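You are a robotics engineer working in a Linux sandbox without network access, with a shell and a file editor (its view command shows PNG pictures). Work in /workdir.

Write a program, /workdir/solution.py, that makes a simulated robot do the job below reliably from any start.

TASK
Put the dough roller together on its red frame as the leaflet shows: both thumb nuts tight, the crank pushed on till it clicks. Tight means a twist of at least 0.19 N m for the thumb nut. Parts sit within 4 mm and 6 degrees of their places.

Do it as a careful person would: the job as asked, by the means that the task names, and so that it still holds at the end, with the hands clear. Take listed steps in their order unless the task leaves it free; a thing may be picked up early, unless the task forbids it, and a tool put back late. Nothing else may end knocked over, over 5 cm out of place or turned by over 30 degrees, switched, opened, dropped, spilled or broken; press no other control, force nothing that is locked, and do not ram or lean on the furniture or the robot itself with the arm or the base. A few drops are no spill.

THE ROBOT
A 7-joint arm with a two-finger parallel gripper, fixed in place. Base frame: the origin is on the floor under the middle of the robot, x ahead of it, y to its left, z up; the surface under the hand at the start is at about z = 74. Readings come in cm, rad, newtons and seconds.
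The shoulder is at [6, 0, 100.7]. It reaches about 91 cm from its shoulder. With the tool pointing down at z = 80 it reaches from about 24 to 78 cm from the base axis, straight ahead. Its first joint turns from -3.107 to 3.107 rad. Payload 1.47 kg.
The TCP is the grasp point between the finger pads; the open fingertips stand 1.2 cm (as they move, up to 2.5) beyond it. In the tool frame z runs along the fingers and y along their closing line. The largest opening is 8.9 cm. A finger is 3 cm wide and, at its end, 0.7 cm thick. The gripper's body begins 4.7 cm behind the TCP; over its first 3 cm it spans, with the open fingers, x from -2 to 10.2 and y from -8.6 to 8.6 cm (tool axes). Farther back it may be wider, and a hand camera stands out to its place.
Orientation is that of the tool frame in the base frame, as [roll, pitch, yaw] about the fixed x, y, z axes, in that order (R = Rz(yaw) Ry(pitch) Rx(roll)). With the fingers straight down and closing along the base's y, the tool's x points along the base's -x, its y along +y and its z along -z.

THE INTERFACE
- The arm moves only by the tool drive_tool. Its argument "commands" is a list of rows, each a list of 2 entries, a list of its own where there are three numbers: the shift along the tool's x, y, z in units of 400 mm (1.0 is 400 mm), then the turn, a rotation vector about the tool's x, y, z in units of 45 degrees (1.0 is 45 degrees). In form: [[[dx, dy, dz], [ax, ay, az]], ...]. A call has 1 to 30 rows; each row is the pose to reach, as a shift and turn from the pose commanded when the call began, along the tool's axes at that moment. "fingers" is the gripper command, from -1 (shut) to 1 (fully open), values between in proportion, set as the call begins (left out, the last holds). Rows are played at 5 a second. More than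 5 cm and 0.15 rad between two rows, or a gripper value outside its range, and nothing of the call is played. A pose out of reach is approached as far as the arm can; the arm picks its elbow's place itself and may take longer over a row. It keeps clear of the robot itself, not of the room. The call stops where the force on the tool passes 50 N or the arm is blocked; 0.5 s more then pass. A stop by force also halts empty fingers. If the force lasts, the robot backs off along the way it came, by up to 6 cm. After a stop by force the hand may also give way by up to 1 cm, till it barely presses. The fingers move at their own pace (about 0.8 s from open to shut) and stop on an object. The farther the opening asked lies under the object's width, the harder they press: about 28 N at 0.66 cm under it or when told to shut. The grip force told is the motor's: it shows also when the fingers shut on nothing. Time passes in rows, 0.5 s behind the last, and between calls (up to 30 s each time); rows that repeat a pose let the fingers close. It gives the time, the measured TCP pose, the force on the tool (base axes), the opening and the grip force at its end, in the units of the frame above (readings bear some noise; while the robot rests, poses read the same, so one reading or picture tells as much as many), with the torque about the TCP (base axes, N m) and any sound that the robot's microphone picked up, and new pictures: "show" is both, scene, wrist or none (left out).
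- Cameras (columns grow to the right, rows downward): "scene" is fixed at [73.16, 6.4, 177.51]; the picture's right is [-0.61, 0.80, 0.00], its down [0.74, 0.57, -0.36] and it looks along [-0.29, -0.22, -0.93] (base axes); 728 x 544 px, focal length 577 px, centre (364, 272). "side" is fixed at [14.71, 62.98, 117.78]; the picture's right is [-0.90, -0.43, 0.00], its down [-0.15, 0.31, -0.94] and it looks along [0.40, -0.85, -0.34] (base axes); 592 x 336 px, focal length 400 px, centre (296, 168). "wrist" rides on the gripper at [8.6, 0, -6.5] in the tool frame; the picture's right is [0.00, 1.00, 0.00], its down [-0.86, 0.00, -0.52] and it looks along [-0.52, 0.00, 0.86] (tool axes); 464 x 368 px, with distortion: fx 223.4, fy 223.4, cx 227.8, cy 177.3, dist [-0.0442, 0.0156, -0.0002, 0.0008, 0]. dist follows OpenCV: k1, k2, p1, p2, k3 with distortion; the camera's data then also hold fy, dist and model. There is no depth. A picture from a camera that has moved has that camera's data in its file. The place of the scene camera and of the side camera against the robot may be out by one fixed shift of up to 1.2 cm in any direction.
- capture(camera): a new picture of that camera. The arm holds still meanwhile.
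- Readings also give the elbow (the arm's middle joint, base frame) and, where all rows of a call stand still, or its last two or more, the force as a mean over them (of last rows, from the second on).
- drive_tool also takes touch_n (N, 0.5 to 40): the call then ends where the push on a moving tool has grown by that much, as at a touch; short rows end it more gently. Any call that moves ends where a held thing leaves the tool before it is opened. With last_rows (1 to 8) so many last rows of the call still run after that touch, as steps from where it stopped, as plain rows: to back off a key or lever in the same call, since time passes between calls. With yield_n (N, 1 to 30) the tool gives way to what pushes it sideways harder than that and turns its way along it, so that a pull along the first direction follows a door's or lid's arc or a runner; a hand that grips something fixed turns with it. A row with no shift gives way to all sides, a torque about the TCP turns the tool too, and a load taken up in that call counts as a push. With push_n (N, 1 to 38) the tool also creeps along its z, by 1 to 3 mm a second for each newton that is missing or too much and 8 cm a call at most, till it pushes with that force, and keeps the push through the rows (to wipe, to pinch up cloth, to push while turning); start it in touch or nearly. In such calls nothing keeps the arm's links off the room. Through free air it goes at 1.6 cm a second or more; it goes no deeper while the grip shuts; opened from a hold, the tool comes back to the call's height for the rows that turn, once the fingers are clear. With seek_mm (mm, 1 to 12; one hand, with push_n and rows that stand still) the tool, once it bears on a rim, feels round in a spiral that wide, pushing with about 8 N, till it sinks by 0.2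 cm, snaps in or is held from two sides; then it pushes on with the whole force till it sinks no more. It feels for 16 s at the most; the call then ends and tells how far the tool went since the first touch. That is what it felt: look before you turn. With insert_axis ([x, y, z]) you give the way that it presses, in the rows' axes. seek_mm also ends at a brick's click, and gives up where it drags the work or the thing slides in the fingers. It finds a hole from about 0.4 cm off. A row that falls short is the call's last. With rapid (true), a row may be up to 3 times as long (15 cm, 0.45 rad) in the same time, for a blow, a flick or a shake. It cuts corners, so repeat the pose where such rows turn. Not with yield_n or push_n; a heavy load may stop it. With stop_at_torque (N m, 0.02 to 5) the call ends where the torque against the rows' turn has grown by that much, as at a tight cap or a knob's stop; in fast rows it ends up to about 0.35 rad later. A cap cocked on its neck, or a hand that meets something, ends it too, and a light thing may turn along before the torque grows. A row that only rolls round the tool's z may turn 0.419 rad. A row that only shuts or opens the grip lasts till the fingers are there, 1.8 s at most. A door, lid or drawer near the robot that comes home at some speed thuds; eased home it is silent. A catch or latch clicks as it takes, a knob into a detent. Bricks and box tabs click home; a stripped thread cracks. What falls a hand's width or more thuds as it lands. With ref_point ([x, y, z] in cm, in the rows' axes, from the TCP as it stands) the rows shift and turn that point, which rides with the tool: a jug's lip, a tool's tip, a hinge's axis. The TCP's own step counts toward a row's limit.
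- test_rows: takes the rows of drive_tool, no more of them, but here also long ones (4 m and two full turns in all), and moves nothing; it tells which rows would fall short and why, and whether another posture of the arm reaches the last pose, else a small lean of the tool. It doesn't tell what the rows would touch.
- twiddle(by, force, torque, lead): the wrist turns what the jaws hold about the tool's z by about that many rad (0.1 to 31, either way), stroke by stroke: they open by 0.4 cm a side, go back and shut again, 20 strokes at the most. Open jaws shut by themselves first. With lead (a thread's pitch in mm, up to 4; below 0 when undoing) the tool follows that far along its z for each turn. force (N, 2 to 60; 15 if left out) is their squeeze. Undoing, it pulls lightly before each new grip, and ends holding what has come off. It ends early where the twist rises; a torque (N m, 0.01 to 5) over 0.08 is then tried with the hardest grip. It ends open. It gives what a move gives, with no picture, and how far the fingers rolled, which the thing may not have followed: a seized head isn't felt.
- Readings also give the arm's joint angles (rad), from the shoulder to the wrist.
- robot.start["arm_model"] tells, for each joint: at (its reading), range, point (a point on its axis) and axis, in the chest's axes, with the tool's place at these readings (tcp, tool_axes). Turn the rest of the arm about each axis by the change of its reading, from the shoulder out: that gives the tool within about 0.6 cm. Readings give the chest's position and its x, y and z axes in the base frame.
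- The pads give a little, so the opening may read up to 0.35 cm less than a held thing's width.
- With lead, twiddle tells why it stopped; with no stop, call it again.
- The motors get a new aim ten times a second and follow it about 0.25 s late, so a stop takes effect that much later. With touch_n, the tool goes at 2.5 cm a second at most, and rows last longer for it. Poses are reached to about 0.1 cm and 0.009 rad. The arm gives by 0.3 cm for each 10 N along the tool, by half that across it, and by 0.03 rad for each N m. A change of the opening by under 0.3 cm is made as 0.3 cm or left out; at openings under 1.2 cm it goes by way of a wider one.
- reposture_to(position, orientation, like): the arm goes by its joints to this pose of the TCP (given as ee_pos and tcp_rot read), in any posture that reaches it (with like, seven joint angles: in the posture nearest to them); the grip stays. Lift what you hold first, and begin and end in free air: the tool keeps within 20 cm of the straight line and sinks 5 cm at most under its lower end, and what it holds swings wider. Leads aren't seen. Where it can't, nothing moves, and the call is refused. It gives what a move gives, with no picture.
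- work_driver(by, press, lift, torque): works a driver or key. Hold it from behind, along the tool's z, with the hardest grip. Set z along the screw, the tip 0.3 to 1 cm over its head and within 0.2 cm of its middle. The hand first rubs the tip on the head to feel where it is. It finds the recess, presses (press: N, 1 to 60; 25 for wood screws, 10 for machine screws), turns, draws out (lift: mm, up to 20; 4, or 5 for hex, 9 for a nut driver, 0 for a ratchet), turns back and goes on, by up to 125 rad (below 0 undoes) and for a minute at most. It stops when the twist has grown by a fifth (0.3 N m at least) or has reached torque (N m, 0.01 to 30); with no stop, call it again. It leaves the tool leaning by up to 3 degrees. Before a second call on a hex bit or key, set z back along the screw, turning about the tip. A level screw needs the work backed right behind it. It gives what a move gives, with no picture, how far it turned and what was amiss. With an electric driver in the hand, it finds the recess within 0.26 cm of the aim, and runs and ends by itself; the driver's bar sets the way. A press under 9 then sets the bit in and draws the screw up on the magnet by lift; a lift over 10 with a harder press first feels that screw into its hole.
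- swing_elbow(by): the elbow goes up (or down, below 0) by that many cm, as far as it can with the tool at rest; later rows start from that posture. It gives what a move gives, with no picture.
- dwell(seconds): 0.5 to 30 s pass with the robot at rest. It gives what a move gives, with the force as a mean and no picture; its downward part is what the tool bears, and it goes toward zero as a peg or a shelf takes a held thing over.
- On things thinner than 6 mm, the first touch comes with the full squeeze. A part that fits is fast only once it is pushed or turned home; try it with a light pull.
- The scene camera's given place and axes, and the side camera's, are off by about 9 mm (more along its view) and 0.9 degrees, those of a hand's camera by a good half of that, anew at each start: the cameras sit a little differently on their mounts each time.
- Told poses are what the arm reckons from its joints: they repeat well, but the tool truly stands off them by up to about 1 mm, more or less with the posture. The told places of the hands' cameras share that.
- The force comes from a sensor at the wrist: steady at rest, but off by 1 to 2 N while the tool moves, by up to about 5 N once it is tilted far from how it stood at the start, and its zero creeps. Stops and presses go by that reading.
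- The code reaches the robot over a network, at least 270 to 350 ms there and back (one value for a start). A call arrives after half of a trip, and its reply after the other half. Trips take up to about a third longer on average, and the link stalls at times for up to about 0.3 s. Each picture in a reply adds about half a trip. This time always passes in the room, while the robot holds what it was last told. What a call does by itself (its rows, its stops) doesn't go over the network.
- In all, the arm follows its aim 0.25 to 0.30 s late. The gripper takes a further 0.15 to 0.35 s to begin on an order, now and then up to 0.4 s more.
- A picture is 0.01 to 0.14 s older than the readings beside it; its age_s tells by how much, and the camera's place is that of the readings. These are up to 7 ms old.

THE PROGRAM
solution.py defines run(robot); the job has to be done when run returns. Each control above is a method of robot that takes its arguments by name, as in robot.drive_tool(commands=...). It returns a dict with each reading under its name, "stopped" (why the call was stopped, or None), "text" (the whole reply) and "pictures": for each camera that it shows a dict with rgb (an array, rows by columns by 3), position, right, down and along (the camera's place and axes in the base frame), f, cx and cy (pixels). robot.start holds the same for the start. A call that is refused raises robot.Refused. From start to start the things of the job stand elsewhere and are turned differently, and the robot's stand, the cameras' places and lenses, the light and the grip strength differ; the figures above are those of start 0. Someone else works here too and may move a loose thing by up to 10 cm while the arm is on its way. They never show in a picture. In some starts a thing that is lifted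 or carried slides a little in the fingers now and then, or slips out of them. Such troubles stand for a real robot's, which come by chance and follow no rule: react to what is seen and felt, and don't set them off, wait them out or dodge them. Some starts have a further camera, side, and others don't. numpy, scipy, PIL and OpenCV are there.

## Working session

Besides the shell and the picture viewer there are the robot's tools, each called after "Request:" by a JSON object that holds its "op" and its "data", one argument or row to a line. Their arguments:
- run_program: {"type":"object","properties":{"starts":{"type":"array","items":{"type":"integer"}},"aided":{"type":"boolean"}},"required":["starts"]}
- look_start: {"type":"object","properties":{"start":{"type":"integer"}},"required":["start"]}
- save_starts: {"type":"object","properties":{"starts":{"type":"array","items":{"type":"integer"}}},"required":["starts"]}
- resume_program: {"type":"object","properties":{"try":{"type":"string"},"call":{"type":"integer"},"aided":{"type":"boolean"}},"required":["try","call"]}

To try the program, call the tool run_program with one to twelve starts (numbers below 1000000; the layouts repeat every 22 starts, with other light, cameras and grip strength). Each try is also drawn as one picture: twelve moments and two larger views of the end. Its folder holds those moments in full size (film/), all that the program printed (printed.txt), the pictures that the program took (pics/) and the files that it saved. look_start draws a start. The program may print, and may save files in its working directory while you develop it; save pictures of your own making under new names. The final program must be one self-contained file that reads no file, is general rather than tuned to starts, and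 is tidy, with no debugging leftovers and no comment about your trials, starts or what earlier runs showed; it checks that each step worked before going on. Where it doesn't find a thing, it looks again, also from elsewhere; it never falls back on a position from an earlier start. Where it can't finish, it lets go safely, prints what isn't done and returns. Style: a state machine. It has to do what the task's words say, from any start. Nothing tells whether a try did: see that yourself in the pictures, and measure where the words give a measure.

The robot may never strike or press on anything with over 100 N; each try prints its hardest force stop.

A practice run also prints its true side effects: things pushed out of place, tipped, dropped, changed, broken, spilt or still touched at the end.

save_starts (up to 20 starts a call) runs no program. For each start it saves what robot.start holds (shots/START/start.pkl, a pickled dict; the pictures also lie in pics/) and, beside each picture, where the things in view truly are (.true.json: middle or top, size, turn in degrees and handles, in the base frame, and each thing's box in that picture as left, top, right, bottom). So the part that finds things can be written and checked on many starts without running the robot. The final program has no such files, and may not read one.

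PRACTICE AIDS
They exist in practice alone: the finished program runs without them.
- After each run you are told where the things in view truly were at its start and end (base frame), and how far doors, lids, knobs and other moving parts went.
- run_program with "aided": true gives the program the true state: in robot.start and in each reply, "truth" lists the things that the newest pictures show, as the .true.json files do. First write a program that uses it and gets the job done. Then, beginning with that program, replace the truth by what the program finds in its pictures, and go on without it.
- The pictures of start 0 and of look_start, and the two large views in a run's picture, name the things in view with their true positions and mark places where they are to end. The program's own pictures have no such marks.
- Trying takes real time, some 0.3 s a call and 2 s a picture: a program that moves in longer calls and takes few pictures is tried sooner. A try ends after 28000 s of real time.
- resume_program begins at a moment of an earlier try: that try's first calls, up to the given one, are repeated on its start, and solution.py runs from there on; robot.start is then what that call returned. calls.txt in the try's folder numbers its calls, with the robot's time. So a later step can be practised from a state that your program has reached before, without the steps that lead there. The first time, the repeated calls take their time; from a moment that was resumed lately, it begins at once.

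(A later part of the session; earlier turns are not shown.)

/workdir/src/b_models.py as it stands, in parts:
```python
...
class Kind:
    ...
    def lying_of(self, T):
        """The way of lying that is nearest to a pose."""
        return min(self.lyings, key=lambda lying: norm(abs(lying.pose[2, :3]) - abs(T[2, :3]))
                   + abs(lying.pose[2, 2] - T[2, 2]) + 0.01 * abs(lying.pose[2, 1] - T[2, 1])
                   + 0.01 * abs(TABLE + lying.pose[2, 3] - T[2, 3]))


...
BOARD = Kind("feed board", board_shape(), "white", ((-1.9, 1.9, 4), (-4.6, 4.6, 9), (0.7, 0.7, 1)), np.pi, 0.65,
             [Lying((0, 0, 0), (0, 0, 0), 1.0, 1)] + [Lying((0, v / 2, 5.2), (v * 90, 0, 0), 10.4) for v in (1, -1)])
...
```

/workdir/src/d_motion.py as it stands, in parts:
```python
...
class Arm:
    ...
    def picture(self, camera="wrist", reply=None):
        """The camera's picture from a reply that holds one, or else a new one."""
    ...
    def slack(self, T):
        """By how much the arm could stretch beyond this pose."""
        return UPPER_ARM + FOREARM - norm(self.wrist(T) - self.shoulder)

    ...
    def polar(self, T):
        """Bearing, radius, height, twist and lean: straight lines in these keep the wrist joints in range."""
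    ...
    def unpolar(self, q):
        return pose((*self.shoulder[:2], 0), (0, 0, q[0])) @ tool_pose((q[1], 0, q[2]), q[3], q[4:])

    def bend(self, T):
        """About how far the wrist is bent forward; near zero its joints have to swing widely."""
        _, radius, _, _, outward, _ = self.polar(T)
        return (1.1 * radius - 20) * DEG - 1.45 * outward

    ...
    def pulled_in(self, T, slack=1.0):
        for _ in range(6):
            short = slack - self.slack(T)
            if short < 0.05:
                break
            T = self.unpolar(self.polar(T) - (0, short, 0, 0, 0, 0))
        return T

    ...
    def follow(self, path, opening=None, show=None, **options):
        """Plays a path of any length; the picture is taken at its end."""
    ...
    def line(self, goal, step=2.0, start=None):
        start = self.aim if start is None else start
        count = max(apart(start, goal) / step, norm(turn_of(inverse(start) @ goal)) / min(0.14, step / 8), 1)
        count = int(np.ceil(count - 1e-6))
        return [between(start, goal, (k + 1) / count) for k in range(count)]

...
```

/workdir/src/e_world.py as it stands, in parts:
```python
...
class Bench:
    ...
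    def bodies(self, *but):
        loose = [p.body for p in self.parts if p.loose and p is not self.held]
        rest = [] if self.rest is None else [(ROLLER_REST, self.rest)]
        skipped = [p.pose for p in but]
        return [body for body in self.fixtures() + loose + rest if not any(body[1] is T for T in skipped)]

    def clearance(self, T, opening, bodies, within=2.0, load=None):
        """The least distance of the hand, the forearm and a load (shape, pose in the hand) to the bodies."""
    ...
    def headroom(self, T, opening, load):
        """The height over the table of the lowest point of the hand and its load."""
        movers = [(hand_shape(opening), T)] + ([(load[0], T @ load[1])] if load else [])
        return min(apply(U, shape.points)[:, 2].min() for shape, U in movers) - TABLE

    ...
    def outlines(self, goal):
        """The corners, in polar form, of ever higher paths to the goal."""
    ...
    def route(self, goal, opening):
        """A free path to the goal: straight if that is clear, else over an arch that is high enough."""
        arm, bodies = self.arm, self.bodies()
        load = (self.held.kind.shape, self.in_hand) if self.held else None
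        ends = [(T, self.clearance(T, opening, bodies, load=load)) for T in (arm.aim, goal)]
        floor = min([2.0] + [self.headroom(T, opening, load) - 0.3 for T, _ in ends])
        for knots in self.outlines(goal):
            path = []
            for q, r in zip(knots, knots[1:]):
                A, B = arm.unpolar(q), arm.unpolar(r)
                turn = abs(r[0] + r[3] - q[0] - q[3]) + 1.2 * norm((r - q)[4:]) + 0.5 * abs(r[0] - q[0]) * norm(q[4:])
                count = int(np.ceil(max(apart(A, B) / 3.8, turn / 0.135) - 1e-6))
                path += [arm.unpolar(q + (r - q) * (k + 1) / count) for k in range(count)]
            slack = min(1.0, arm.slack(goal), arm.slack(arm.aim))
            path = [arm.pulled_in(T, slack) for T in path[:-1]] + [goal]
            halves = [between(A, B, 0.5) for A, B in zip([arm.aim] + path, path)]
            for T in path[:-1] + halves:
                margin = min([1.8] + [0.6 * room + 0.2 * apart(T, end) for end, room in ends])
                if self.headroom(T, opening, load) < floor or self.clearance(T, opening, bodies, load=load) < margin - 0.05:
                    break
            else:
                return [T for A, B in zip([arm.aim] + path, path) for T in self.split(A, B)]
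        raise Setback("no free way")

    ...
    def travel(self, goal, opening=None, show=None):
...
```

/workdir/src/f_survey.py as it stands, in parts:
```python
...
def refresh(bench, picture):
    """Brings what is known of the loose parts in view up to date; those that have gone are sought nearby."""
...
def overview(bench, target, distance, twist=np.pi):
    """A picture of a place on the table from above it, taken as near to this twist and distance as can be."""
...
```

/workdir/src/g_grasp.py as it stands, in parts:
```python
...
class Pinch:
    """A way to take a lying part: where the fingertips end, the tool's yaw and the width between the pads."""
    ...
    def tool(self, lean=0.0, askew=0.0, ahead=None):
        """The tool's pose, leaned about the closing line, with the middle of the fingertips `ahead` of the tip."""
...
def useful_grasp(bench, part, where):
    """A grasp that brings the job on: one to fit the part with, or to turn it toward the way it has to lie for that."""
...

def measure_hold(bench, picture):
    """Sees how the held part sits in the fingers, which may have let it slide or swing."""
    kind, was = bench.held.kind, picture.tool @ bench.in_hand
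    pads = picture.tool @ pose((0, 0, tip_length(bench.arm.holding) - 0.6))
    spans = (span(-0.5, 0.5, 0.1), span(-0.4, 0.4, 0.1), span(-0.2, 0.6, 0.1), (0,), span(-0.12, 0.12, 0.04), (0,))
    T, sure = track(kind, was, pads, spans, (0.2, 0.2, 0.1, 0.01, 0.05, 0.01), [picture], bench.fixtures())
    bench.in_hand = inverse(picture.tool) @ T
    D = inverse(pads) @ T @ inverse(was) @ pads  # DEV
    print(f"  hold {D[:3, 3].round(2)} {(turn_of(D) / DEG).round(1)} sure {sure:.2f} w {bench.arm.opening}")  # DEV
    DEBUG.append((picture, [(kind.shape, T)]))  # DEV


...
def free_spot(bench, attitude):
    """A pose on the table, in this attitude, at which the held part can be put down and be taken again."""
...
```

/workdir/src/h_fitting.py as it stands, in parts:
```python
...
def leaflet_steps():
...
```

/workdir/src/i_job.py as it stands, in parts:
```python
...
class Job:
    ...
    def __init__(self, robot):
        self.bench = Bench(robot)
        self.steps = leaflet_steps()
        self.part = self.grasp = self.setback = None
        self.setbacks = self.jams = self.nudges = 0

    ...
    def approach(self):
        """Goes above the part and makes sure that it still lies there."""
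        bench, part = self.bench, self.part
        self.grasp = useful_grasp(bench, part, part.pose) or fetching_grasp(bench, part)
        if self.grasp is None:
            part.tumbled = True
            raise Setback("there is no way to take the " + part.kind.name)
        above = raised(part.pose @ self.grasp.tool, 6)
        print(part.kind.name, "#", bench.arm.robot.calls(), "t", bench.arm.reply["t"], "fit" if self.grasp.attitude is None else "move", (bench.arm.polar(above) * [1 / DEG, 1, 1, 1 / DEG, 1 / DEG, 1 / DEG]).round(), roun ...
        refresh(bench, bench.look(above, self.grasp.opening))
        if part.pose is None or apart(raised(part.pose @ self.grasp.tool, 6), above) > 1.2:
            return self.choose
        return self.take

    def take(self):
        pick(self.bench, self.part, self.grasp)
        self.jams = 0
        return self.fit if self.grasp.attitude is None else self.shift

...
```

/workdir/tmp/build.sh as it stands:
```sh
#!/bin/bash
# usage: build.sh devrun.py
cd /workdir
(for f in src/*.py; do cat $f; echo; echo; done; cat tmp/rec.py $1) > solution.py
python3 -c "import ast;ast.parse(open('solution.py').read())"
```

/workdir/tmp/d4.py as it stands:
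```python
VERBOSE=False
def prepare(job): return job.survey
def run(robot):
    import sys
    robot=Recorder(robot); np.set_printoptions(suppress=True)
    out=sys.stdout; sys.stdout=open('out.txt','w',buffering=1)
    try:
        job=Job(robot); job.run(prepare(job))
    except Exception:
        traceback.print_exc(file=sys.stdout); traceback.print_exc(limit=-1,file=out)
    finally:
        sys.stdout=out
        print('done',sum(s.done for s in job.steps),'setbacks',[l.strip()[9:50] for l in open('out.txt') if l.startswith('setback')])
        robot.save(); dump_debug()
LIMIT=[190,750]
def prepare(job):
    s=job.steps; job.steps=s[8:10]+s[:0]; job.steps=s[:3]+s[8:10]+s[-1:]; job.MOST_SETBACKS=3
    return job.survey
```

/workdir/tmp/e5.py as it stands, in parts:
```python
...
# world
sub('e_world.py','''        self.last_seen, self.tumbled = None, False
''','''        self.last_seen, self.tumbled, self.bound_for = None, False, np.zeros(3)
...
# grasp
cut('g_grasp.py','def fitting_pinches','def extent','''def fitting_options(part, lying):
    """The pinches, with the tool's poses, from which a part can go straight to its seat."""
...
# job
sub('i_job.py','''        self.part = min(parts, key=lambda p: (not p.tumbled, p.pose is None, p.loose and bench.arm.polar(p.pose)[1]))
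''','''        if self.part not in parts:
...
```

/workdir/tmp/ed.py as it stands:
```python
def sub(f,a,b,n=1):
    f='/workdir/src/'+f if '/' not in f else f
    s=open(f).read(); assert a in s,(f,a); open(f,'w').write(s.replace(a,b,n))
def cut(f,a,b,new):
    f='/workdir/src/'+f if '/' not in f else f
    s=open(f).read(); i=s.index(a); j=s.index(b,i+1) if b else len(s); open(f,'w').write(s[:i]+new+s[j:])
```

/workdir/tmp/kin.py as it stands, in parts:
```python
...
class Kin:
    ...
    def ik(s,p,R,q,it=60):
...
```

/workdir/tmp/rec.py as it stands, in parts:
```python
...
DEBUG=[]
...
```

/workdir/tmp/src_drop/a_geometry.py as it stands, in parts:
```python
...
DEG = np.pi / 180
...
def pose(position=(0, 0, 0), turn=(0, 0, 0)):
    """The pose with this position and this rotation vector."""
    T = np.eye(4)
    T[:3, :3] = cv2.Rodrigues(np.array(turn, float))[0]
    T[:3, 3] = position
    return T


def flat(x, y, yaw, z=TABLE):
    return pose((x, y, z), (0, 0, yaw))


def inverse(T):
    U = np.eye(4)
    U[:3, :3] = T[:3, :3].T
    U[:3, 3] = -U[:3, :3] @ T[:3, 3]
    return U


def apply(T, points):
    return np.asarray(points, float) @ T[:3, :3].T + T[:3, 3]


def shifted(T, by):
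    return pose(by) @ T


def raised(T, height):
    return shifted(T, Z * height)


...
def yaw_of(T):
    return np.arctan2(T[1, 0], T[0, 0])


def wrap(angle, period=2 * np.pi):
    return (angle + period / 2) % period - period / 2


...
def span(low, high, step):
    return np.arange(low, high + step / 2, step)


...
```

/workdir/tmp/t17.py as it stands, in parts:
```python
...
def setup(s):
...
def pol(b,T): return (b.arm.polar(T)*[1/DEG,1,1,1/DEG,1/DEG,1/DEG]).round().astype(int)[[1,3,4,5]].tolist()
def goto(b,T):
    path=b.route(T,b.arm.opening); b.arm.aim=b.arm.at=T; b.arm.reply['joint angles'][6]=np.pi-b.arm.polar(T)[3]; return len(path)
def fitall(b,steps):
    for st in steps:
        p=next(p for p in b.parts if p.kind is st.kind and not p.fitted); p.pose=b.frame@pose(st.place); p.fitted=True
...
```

```bash
cd /workdir/tmp; cat > t20.py <<'E'
from t17 import *
for s,k in ((6,0),(7,0),(13,1)):
    b,st=setup(s); arm=b.arm; steps=leaflet_steps(); fitall(b,steps[:8])
    part=sorted([p for p in b.parts if p.kind is BOARD],key=lambda p:arm.polar(p.pose)[1])[k]; part.bound_for=steps[8+k].place
    if k: fitall(b,[steps[8]]) if b.parts[3] is not part else None
    g=useful_grasp(b,part,part.pose); T=part.pose@g.tool; arm.opening=g.opening; goto(b,raised(T,6))
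    b.held,b.in_hand,arm.holding,arm.opening=part,inverse(g.tool),g.width,g.width; b.lay=BOARD.lying_of(part.pose).pose; arm.aim=raised(T,4)
    spot=free_spot(b,g.attitude); U=raised(spot,3)@inverse(b.in_hand); load=(BOARD.shape,b.in_hand)
    F=lambda T:(inverse(b.frame)@T)[:3,3].round(1)
    print(s,F(T),pol(b,T),F(U),pol(b,U),[round(b.clearance(V,5,b.bodies(),load=load),2) for V in (arm.aim,U)],[round(b.headroom(V,5,load),2) for V in (arm.aim,U)])
    for knots in list(b.outlines(U))[::4]:
        print([ [(round(b.clearance(arm.unpolar(q+(r-q)*t),5,b.bodies(),load=load),1),round(b.headroom(arm.unpolar(q+(r-q)*t),5,load),1)) for t in (0,.25,.5,.75)] for q,r in zip(knots,knots[1:])])
    try: print(len(b.route(U,5)))
    except Setback as e: print(e)
E
python3 t20.py | sed 's/np.float64//g'; python3 t17.py | sed 's/np.float64//g' | grep -E "free|NONE|reach|unseen"
```

```text
6 [10.9 -9.3  2.7] [63, 203, -13, -6] [ -0.2 -20.6  12.1] [55, 272, -3, 76] [(1.77), 2.0] [(4.0), (3.0)]
[[((1.8), (4.0)), ((1.9), (2.5)), (2.0, (1.1)), (2.0, (1.0))]]
[[((1.8), (4.0)), ((0.9), (6.6)), ((1.8), (9.1)), ((1.8), (11.7))], [(2.0, (14.3)), (2.0, (11.4)), (2.0, (8.7)), (2.0, (7.2))], [(2.0, (7.9)), (2.0, (6.7)), (2.0, (5.4)), (2.0, (4.2))]]
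[[((1.8), (4.0)), ((1.8), (9.6)), (2.0, (15.1)), (2.0, (20.7))], [(2.0, (26.3)), (2.0, (23.4)), (2.0, (20.7)), (2.0, (19.2))], [(2.0, (19.9)), (2.0, (15.7)), (2.0, (11.4)), (2.0, (7.2))]]
no free way
7 [-16.6  -6.8   2.9] [33, 324, -27, 20] [ -3.1 -30.6  12.5] [54, 93, -2, 56] [2.0, (1.15)] [(4.0), (3.0)]
[[(2.0, (4.0)), (2.0, (3.9)), ((1.6), (2.8)), (2.0, (1.5))]]
[[(2.0, (4.0)), (2.0, (6.5)), (2.0, (9.1)), (2.0, (11.6))], [(2.0, (14.1)), (2.0, (12.7)), ((2.0), (10.1)), (2.0, (7.4))], [((1.2), (7.5)), ((1.2), (6.4)), ((1.2), (5.2)), ((1.2), (4.1))]]
[[(2.0, (4.0)), (2.0, (9.5)), (2.0, (15.1)), (2.0, (20.6))], [(2.0, (26.1)), (2.0, (24.7)), (2.0, (22.1)), (2.0, (19.4))], [((1.2), (19.5)), ((1.2), (15.4)), ((1.2), (11.2)), ((1.2), (7.1))]]
no free way
13 [ 14.2 -35.8   2.9] [72, 258, 7, 33] [ -3.2 -30.6  12.5] [54, 93, -2, 56] [2.0, (1.47)] [(4.0), (3.0)]
[[(2.0, (4.0)), (2.0, (3.9)), ((1.8), (2.4)), ((1.5), (1.4))]]
[[(2.0, (4.0)), (2.0, (6.5)), (2.0, (9.1)), (2.0, (11.6))], [(2.0, (14.1)), (2.0, (12.6)), ((1.8), (9.7)), ((1.5), (7.3))], [((1.5), (7.5)), ((1.5), (6.4)), ((1.5), (5.2)), ((1.5), (4.1))]]
[[(2.0, (4.0)), (2.0, (9.5)), (2.0, (15.1)), (2.0, (20.6))], [(2.0, (26.1)), (2.0, (24.6)), ((1.8), (21.7)), ((1.5), (19.3))], [((1.5), (19.5)), ((1.5), (15.4)), ((1.5), (11.2)), ((1.5), (7.1))]]
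no free way
6 [63, 203, -13, -6] no free way 0.7s
7 [33, 324, -27, 20] no free way 2.1s
13 [72, 258, 7, 33] no free way 1.0s
19 NONE 0.1s
```

```bash
cd /workdir/tmp; cat > e6.py <<'E'
from ed import *
sub('e_world.py','''        for knots in self.outlines(goal):
''','''        for widest, knots in itertools.product((1.8, 0.7), self.outlines(goal)):
''')
sub('e_world.py','margin = min([1.8] +','margin = min([widest] +')
sub('g_grasp.py','def measure_hold(','''def rake(bench, part):
    """Draws a part that lies beyond any grasp toward the robot, with the fingertips behind its far edge."""
    arm, opening = bench.arm, 3.0
    stance = flat(*part.pose[:2, 3], arm.polar(part.pose)[0])
    outline = apply(inverse(stance) @ part.pose, part.kind.shape.outline(Z * 1e3)[0])
    far = outline[abs(outline[:, 1]) < 3, 0].max()
    start, end = (stance @ Pinch((far + x, 0, 0.25), np.pi, opening).tool(lean, ahead=1.5 * np.cos(lean))
                  for x, lean in ((1.5, 52 * DEG), (-9, 36 * DEG)))
    start = arm.pulled_in(start, 0.3)
    above = arm.pulled_in(raised(start, 3), 0.3)
    bench.travel(above, opening)
    arm.follow(arm.line(start, 0.4), touch_n=3)
    print("  rake", (inverse(stance) @ arm.at)[:3, 3].round(2), (inverse(stance) @ start)[:3, 3].round(2), round(far, 2), arm.reply["stopped"], arm.reply["joint angles"])  # DEV
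    arm.follow(arm.line(end, 0.5), touch_n=8, show="wrist")
    print("  raked", (inverse(stance) @ arm.at)[:3, 3].round(2), arm.reply["stopped"], arm.reply["joint angles"])  # DEV
    DEBUG.append((arm.picture(), []))  # DEV
    arm.follow(arm.line(shifted(arm.aim, 1.5 * stance[:3, 0] + 4 * Z)))
    part.pose, part.last_seen = None, shifted(part.pose, -9 * stance[:3, 0])


def measure_hold(''')
sub('i_job.py','''        if self.grasp is None:
            part.tumbled''','''        if self.grasp is None and bench.arm.polar(part.pose)[1] > 74 and self.rakes < 4:
            return self.draw_near
        if self.grasp is None:
            part.tumbled''')
sub('i_job.py','''    def take(self):''','''    def draw_near(self):
        """Looks again at a part that is out of reach for a grasp, and rakes it in."""
        bench, part = self.bench, self.part
        self.rakes += 1
        refresh(bench, overview(bench, part.pose[:3, 3], 20))
        if part.pose is not None:
            rake(bench, part)
        return self.choose

    def take(self):''')
sub('i_job.py','self.jams = self.nudges = 0','self.jams = self.nudges = self.rakes = 0')
E
python3 e6.py; cat > t21.py <<'E'
from t17 import *
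b,st=setup(19); arm=b.arm
for p in b.parts: print(p.kind.name,p.loose and (arm.polar(p.pose)[1].round(1),round(wrap(yaw_of(p.pose)-arm.polar(p.pose)[0],np.pi)/DEG),p.pose[:2,3]))
part=max([p for p in b.parts if p.kind is BOARD],key=lambda p:arm.polar(p.pose)[1])
stance = flat(*part.pose[:2, 3], arm.polar(part.pose)[0])
outline = apply(inverse(stance) @ part.pose, part.kind.shape.outline(Z * 1e3)[0])
far = outline[abs(outline[:, 1]) < 3, 0].max()
for lean in (44,48,52,56,60,64):
    lean*=DEG
    T=stance @ Pinch((far + 1.5, 0, 0.25), np.pi, 3).tool(lean, ahead=1.5 * np.cos(lean))
    print(far,lean/DEG,arm.slack(T),arm.slack(raised(T,3)),pol(b,T),b.headroom(T,3,None),arm.bend(T)/DEG,b.clearance(T,3,b.bodies(part)))
E
python3 t21.py | sed 's/np.float64//g'; python3 t17.py | sed 's/np.float64//g' | grep -E "free|NONE|reach|unseen"; cat kin.py
```

```text
long-axled roller ((50.1), 50, array([54.5, 12.7]))
short-axled roller ((56.3), 54, array([61.3, 10.6]))
top plate ((68.0), -11, array([72.8, 12.8]))
feed board ((70.0), 80, array([75.7, -6.1]))
feed board ((85.7), -19, array([ 77.8, -46.8]))
crank ((70.1), 21, array([ 66.4, -35.5]))
brass bearing block ((44.9), -71, array([ 48.9, -13.3]))
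spacer block ((62.5), 28, array([ 51.7, -42.6]))
top block ((75.0), 42, array([ 74.9, -29.7]))
thumb nut ((48.0), -68, array([ 45.9, -26.7]))
brass bearing block ((69.3), 81, array([ 70.8, -24.5]))
spacer block ((54.6), -62, array([ 51.2, -30.7]))
top block ((67.9), 69, array([ 72.3, -14.5]))
thumb nut ((60.1), 46, array([ 56. , -33.3]))
3.6164409835541687 44.0 -3.567482886555567 -3.1442576034654763 [90, 180, 44, 0] 0.1805341629541033 15.38926483004845 2.0
3.6164409835541687 48.0 -2.863355170290731 -2.3616803717907118 [90, 180, 48, 0] 0.17568551745226557 9.37429929445045 2.0
3.6164409835541687 52.0 -2.338026550699965 -1.7547146997845715 [90, 180, 52, 0] 0.1711989246393273 3.3638204083769083 2.0
3.6164409835541687 56.0 -1.9982925386308068 -1.3311794156149546 [90, 180, 56, 0] 0.16709624274450618 -2.6411463961965094 2.0
3.6164409835541687 59.99999999999999 -1.8486506752033165 -1.0966841755797674 [89, 180, 60, 0] 0.1633974596215637 -8.639602541601086 0.8982838358829222
3.6164409835541687 64.0 -1.8911082488451854 -1.0543909099185242 [89, 180, 64, 0] 0.16012059537008838 -14.630581169445222 -0.8009543246987851
19 NONE 0.1s
import numpy as np
from scipy.spatial.transform import Rotation as Rot
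def rotv(v): return Rot.from_rotvec(v).as_matrix()
class Kin:
    def __init__(s,start):
        m=start['arm_model']; C=np.array(start['chest axes']).T; c=np.array(start['chest position'])
        s.q0=np.array(m['at']); s.lim=np.array(m['range'])
        s.pts=np.array(m['point'])+c; s.ax=np.array(m['axis']); s.ax/=np.linalg.norm(s.ax,axis=1)[:,None]
        s.p0=np.array(m['tcp'])+c; s.R0=Rot.from_matrix(np.array(m['tool_axes']).T).as_matrix()
        s.K=[np.cross(np.eye(3),a) for a in s.ax]; s.K2=[k@k for k in s.K]
    def fk(s,q):
        R=np.eye(3);t=np.zeros(3);P=[];A=[]
        for i in range(7):
            P.append(R@s.pts[i]+t);A.append(R@s.ax[i])
            d=q[i]-s.q0[i]
            R=R@(np.eye(3)+np.sin(d)*s.K[i]+(1-np.cos(d))*s.K2[i]); t=P[-1]-R@s.pts[i]
        return R@s.p0+t,R@s.R0,np.array(P),np.array(A)
    def ik(s,p,R,q,it=60):
        q=np.array(q,float)
        for _ in range(it):
            pp,RR,P,A=s.fk(q)
            e=np.r_[(p-pp)/30,Rot.from_matrix(R@RR.T).as_rotvec()]
            if np.abs(e).max()<3e-4: return q,True
            J=np.vstack([np.cross(A,pp-P).T/30,A.T])
            dq=J.T@np.linalg.solve(J@J.T+1e-4*np.eye(6),e)
            q=np.clip(q+dq*min(1,.4/np.abs(dq).max()),s.lim[:,0]+.03,s.lim[:,1]-.03)
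        return q,False
if __name__=='__main__':
    import pickle
    st=pickle.load(open('/workdir/shots/0/start.pkl','rb'));k=Kin(st)
    L=pickle.load(open('/workdir/runs/005_start0/log.pkl','rb'))
    np.set_printoptions(precision=3,suppress=True)
    for l in L[::2]:
        r=l['state'];p,R,P,A=k.fk(r['joint angles']);print(p-r['ee_pos'],Rot.from_matrix(R@Rot.from_euler('xyz',r['tcp_rot']).as_matrix().T).as_rotvec())
    print(k.fk(np.zeros(7)))
    from lib0 import down
    for tilt in (0,10,20,30,40,50,60,70):
        q=np.array([0,.5,0,1.4,0,.9,0]);best=None
        for x in np.arange(65,100,.25):
            q,ok=k.ik(np.array([x,0,75.5]),down(180,tilt),q)
            if ok: best=(x-6,q.copy())
        print(tilt,best)
```

```bash
cd /workdir/tmp; cat > e7.py <<'E'
from ed import *
cut('g_grasp.py','def rake(','def measure_hold(','''def rake(bench, part):
    """Draws a part that lies beyond any grasp toward the robot, with the shut fingertips behind its far edge."""
    arm = bench.arm
    stance = flat(*part.pose[:2, 3], arm.polar(part.pose)[0])
    outline = apply(inverse(stance) @ part.pose, part.kind.shape.outline(Z * 1e3)[0])
    inset = min(1.8, np.ptp(outline[:, 1]) / 2)
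    strokes = []
    for y in sorted(span(outline[:, 1].min() + inset, outline[:, 1].max() - inset, 0.4), key=abs):
        far = outline[abs(outline[:, 1] - y) < 0.8, 0].max()
        strokes.append([stance @ Pinch((far + x, y, 0.25), np.pi, 0).tool(lean, ahead=1.5 * np.cos(lean))
                        for x, lean in ((1.2, 52 * DEG), (-8, 38 * DEG))])
    start, end = max(strokes, key=lambda stroke: min(arm.slack(stroke[0]), 0.5))
    start = arm.pulled_in(start, 0.3)
    bench.travel(raised(start, 3), 0)
    arm.follow(arm.line(start, 0.4), touch_n=3)
    print("  rake", (inverse(stance) @ arm.at)[:3, 3].round(2), (inverse(stance) @ start)[:3, 3].round(2), round(far, 2), arm.reply["stopped"], arm.reply["joint angles"])  # DEV
    DEBUG.append((arm.picture(), [part.body]))  # DEV
    arm.follow(arm.line(raised(end, arm.aim[2, 3] - start[2, 3]), 0.5), touch_n=10)
    print("  raked", (inverse(stance) @ arm.at)[:3, 3].round(2), arm.reply["stopped"], arm.reply["joint angles"])  # DEV
    DEBUG.append((arm.picture(), []))  # DEV
    arm.follow(arm.line(shifted(arm.aim, stance[:3, 0] + 4 * Z)))
    part.pose, part.last_seen = None, shifted(part.pose, -5 * stance[:3, 0])


''')
E
python3 e7.py; cat > t21.py <<'E'
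from t17 import *
b,st=setup(19); arm=b.arm
part=max([p for p in b.parts if p.kind is BOARD],key=lambda p:arm.polar(p.pose)[1])
stance = flat(*part.pose[:2, 3], arm.polar(part.pose)[0])
outline = apply(inverse(stance) @ part.pose, part.kind.shape.outline(Z * 1e3)[0])
inset = min(1.8, np.ptp(outline[:, 1]) / 2)
for y in sorted(span(outline[:, 1].min() + inset, outline[:, 1].max() - inset, 0.4), key=abs):
    far = outline[abs(outline[:, 1] - y) < 0.8, 0].max()
    T=stance @ Pinch((far + 1.2, y, 0.25), np.pi, 0).tool(52*DEG, ahead=1.5 * np.cos(52*DEG))
    print(round(y,1),round(far,2),arm.slack(T).round(2),end='; ')
from kin import Kin
k=Kin(st)
for far in (1,1.5,2,2.5):
    T=stance @ Pinch((far + 1.2, 0, 0.25), np.pi, 0).tool(52*DEG, ahead=1.5 * np.cos(52*DEG))
    print(far,arm.slack(T),k.ik(T[:3,3],T[:3,:3],[arm.polar(T)[0],1.3,0,2.6,0,.3,0],200))
E
python3 t21.py | sed 's/np.float64//g'
```

```text
0.1 2.85 -1.33; -0.3 2.75 -1.24; 0.5 3.04 -1.52; -0.7 2.65 -1.15; 0.9 3.21 -1.69; -1.1 2.46 -0.96; 1.3 3.34 -1.82; -1.5 2.37 -0.88; 1.7 3.47 -1.95; -1.9 2.17 -0.7; 2.1 3.62 -2.11; -2.3 2.08 -0.61; 2.5 3.73 -2.23; -2.7 1.98 -0.53; 2.9 3.86 -2.36; -3.1 1.79 -0.36; 3.3 4.0 -2.52; -3.5 1.69 -0.28; 3.7 4.05 -2.58; -3.9 1.52 -0.13; 4.1 4.05 -2.6; 1 0.46909706306639976 (array([-0.578,  1.494, -0.   ,  0.635, -0.   ,  0.105,  0.   ]), True)
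1.5 -0.018098462550540262 (array([-0.578,  1.602,  0.   ,  0.433, -0.001,  0.199,  0.001]), False)
2 -0.5054872819102769 (array([-0.578,  1.798,  0.001,  0.067, -0.001,  0.368,  0.   ]), False)
2.5 -0.9930651051757451 (array([-0.578,  1.605,  0.001,  0.422, -0.001,  0.208,  0.001]), False)
```

```bash
cd /workdir; sed -i 's/^LIMIT=.*/LIMIT=[220,1000]/; s/job.steps=s\[8:10\]+s\[:0\]; job.steps=s\[:3\]+s\[8:10\]+s\[-1:\]/job.steps=s[:3]+s[8:10]/' tmp/d4.py; tail -4 tmp/d4.py; tmp/build.sh tmp/d4.py
```

```text
LIMIT=[220,1000]
def prepare(job):
    s=job.steps; job.steps=s[:3]+s[8:10]; job.MOST_SETBACKS=3
    return job.survey
```

Request:
{"op": "run_program", "data": {
  "starts": [41,28,29,38]
}}

```text
start 41: the program ran to its end; ended at 542 s after 162 calls; force stops 0; side effects: none; picture: runs/017_start41/film.png
truly, at the start (base frame, cm): brass bearing block middle [48.9, -13.3, 74.9], turned 92.0 degrees; brass bearing block middle [70.8, -24.5, 74.9], turned -120.0 degrees; spacer block middle [51.7, -42.6, 75.7], turned 165.0 degrees; spacer block middle [51.2, -30.7, 75.7], turned -96.0 degrees; top block middle [74.9, -29.7, 75.2], turned -161.0 degrees; top block middle [72.3, -14.5, 75.2], turned 57.0 degrees; long-axled roller middle [54.5, 12.7, 76.4], turned -25.0 degrees; short-axled roller middle [61.3, 10.6, 76.4], turned -25.0 degrees; feed board middle [75.7, -6.1, 74.5], turned -15.0 degrees; feed board middle [77.8, -46.8, 74.5], turned 38.0 degrees; top plate middle [72.8, 12.8, 74.5], turned 90.0 degrees; crank middle [66.4, -35.5, 74.9], turned -9.0 degrees; thumb nut middle [45.9, -26.7, 74.7], turned 78.0 degrees; thumb nut middle [56.0, -33.3, 74.7], turned 12.0 degrees
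truly, at the end (base frame, cm): brass bearing block middle [60.9, -20.1, 80.1], turned 90.0 degrees; brass bearing block middle [60.8, -6.9, 80.1], turned -90.0 degrees; spacer block middle [51.7, -42.6, 75.7], turned 165.0 degrees; spacer block middle [51.2, -30.7, 75.7], turned -96.0 degrees; top block middle [74.9, -29.7, 75.2], turned -161.0 degrees; top block middle [72.3, -14.5, 75.2], turned 57.0 degrees; long-axled roller middle [60.8, -13.8, 80.9], turned 0.0 degrees; short-axled roller middle [61.3, 10.6, 76.4], turned -25.0 degrees; feed board middle [56.4, -13.4, 81.9], turned 90.0 degrees; feed board middle [44.4, -47.6, 76.5], turned 138.0 degrees; top plate middle [72.8, 12.8, 74.5], turned 90.0 degrees; crank middle [66.4, -35.5, 74.9], turned -9.0 degrees; thumb nut middle [45.9, -26.7, 74.7], turned 78.0 degrees; thumb nut middle [56.0, -33.3, 74.7], turned 12.0 degrees; roller rest middle [58.0, 11.6, 75.0], turned -115.0 degrees; chilled dough ball middle [56.7, 36.4, 75.6], turned -108.0 degrees
done 4 setbacks ['the frame could not be measured', 'the part has left the fingers', 'the part has left the fingers', 'the part has left the fingers', 'the part has left the fingers', 'the feed board is not to be seen']
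real 594 in calls 477

start 28: the program ran to its end; ended at 856 s after 217 calls; force stops 0; side effects: none; picture: runs/017_start28/film.png
truly, at the start (base frame, cm): brass bearing block middle [38.0, -2.6, 74.9], turned 75.0 degrees; brass bearing block middle [33.5, -12.7, 74.9], turned 174.0 degrees; spacer block middle [41.6, -17.3, 75.7], turned -86.0 degrees; spacer block middle [44.7, -26.6, 75.7], turned -57.0 degrees; top block middle [53.2, -38.3, 75.2], turned 129.0 degrees; top block middle [78.2, -23.6, 75.2], turned 120.0 degrees; long-axled roller middle [44.3, 21.8, 76.4], turned -32.0 degrees; short-axled roller middle [50.7, 18.9, 76.4], turned -32.0 degrees; feed board middle [70.4, 8.9, 74.5], turned 3.0 degrees; feed board middle [64.6, -8.9, 74.5], turned -164.0 degrees; top plate middle [69.8, 31.4, 74.5], turned -36.0 degrees; crank middle [66.7, -21.9, 74.9], turned 16.0 degrees; thumb nut middle [75.6, -30.4, 74.7], turned -74.0 degrees; thumb nut middle [59.9, -30.7, 74.7], turned -138.0 degrees; roller rest middle [47.6, 20.3, 75.0], turned -122.0 degrees
truly, at the end (base frame, cm): brass bearing block middle [55.8, 8.2, 80.1], turned 90.0 degrees; brass bearing block middle [55.8, -5.1, 80.1], turned -90.0 degrees; spacer block middle [41.6, -17.3, 75.7], turned -86.0 degrees; spacer block middle [44.7, -26.6, 75.7], turned -57.0 degrees; top block middle [53.2, -38.3, 75.2], turned 129.0 degrees; top block middle [78.2, -23.6, 75.2], turned 120.0 degrees; long-axled roller middle [55.8, 1.1, 80.9], turned 0.0 degrees; short-axled roller middle [50.6, 19.6, 76.4], turned -36.0 degrees; feed board middle [66.4, 18.1, 79.2], turned 107.0 degrees; feed board middle [51.4, 1.6, 81.9], turned -90.0 degrees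; top plate middle [69.8, 31.4, 74.5], turned -36.0 degrees; crank middle [66.7, -21.9, 74.9], turned 16.0 degrees; thumb nut middle [75.6, -30.4, 74.7], turned -74.0 degrees; thumb nut middle [59.9, -30.7, 74.7], turned -138.0 degrees; roller rest middle [47.5, 21.2, 75.0], turned -125.0 degrees; leaflet middle [87.2, 1.9, 87.3], turned -90.0 degrees
Traceback (most recent call last):
  File "solution.py", line 1867, in call
    if len(s.log)>=LIMIT[0] or time.time()-s.t0>LIMIT[1]: raise Watchdog('limit')
                                                          ^^^^^^^^^^^^^^^^^^^^^^^
<run_path>.Watchdog: limit
done 4 setbacks ['the feed board is not to be seen']
real 1006 in calls 805

start 29: the program ran to its end; ended at 313 s after 108 calls; force stops 0; side effects: none; picture: runs/017_start29/film.png
truly, at the start (base frame, cm): brass bearing block middle [69.2, -37.6, 74.9], turned 91.0 degrees; brass bearing block middle [58.4, 17.1, 74.9], turned 84.0 degrees; spacer block middle [46.6, -24.8, 75.7], turned -96.0 degrees; spacer block middle [58.4, -13.8, 75.7], turned 54.0 degrees; top block middle [48.0, -20.3, 75.2], turned -72.0 degrees; top block middle [53.0, -35.8, 75.2], turned -60.0 degrees; long-axled roller middle [42.0, 25.5, 76.4], turned -6.0 degrees; short-axled roller middle [49.0, 25.8, 76.4], turned -6.0 degrees; feed board middle [35.7, -0.8, 74.5], turned -43.0 degrees; feed board middle [72.6, -5.4, 74.5], turned 90.0 degrees; top plate middle [62.3, 34.3, 74.5], turned -47.0 degrees; crank middle [59.9, -21.0, 74.9], turned 27.0 degrees; thumb nut middle [73.0, -23.4, 74.7], turned 123.0 degrees; thumb nut middle [38.6, -9.9, 74.7], turned 144.0 degrees
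truly, at the end (base frame, cm): brass bearing block middle [55.8, 8.2, 80.1], turned 90.0 degrees; brass bearing block middle [55.9, -5.1, 80.1], turned 90.0 degrees; spacer block middle [46.6, -24.8, 75.7], turned -96.0 degrees; spacer block middle [58.4, -13.8, 75.7], turned 54.0 degrees; top block middle [48.0, -20.3, 75.2], turned -72.0 degrees; top block middle [53.0, -35.8, 75.2], turned -60.0 degrees; long-axled roller middle [55.8, 1.1, 80.9], turned 0.0 degrees; short-axled roller middle [48.9, 25.8, 76.4], turned -6.0 degrees; feed board middle [51.4, 1.6, 81.9], turned 90.0 degrees; feed board middle [60.2, 1.6, 81.9], turned -90.0 degrees; top plate middle [62.3, 34.3, 74.5], turned -47.0 degrees; crank middle [59.9, -21.0, 74.9], turned 27.0 degrees; thumb nut middle [73.0, -23.4, 74.7], turned 123.0 degrees; thumb nut middle [38.6, -9.9, 74.7], turned 144.0 degrees; roller rest middle [45.5, 25.6, 75.0], turned -96.0 degrees
done 5 setbacks []
real 364 in calls 294

start 38: the program ran to its end; ended at 365 s after 128 calls; force stops 0; side effects: none; picture: runs/017_start38/film.png
truly, at the start (base frame, cm): brass bearing block middle [34.9, 35.6, 74.9], turned 61.0 degrees; brass bearing block middle [67.0, 3.4, 74.9], turned 91.0 degrees; spacer block middle [67.1, 42.6, 75.7], turned 65.0 degrees; spacer block middle [48.9, 26.6, 75.7], turned -5.0 degrees; top block middle [60.1, 21.0, 75.2], turned 4.0 degrees; top block middle [63.6, 51.2, 75.2], turned 78.0 degrees; long-axled roller middle [25.4, 54.3, 76.4], turned 19.0 degrees; short-axled roller middle [31.7, 57.5, 76.4], turned 19.0 degrees; feed board middle [51.6, 54.5, 74.5], turned -158.0 degrees; feed board middle [76.7, 13.0, 74.5], turned -155.0 degrees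; top plate middle [40.3, 63.3, 74.5], turned -49.0 degrees; crank middle [73.0, 37.1, 74.9], turned 32.0 degrees; thumb nut middle [62.8, 26.0, 74.7], turned -78.0 degrees; thumb nut middle [86.7, 26.8, 74.7], turned 58.0 degrees; roller rest middle [28.6, 56.0, 75.0], turned -71.0 degrees
truly, at the end (base frame, cm): brass bearing block middle [57.2, 35.9, 80.1], turned 135.0 degrees; brass bearing block middle [47.9, 45.2, 80.1], turned 135.0 degrees; spacer block middle [67.1, 42.6, 75.7], turned 65.0 degrees; spacer block middle [48.9, 26.6, 75.7], turned -5.0 degrees; top block middle [60.1, 21.0, 75.2], turned 4.0 degrees; top block middle [63.6, 51.2, 75.2], turned 78.0 degrees; long-axled roller middle [52.8, 40.3, 80.9], turned 45.0 degrees; short-axled roller middle [31.7, 57.5, 76.4], turned 19.0 degrees; feed board middle [49.3, 37.4, 81.9], turned -45.0 degrees; feed board middle [55.6, 43.6, 81.9], turned 135.0 degrees; top plate middle [40.3, 63.3, 74.5], turned -49.0 degrees; crank middle [73.0, 37.1, 74.9], turned 32.0 degrees; thumb nut middle [62.8, 26.0, 74.7], turned -78.0 degrees; thumb nut middle [86.7, 26.8, 74.7], turned 58.0 degrees; roller rest middle [28.6, 56.0, 75.0], turned -71.0 degrees
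done 5 setbacks ['the part has left the fingers', 'the feed board does not go on its pin']
real 440 in calls 343
```

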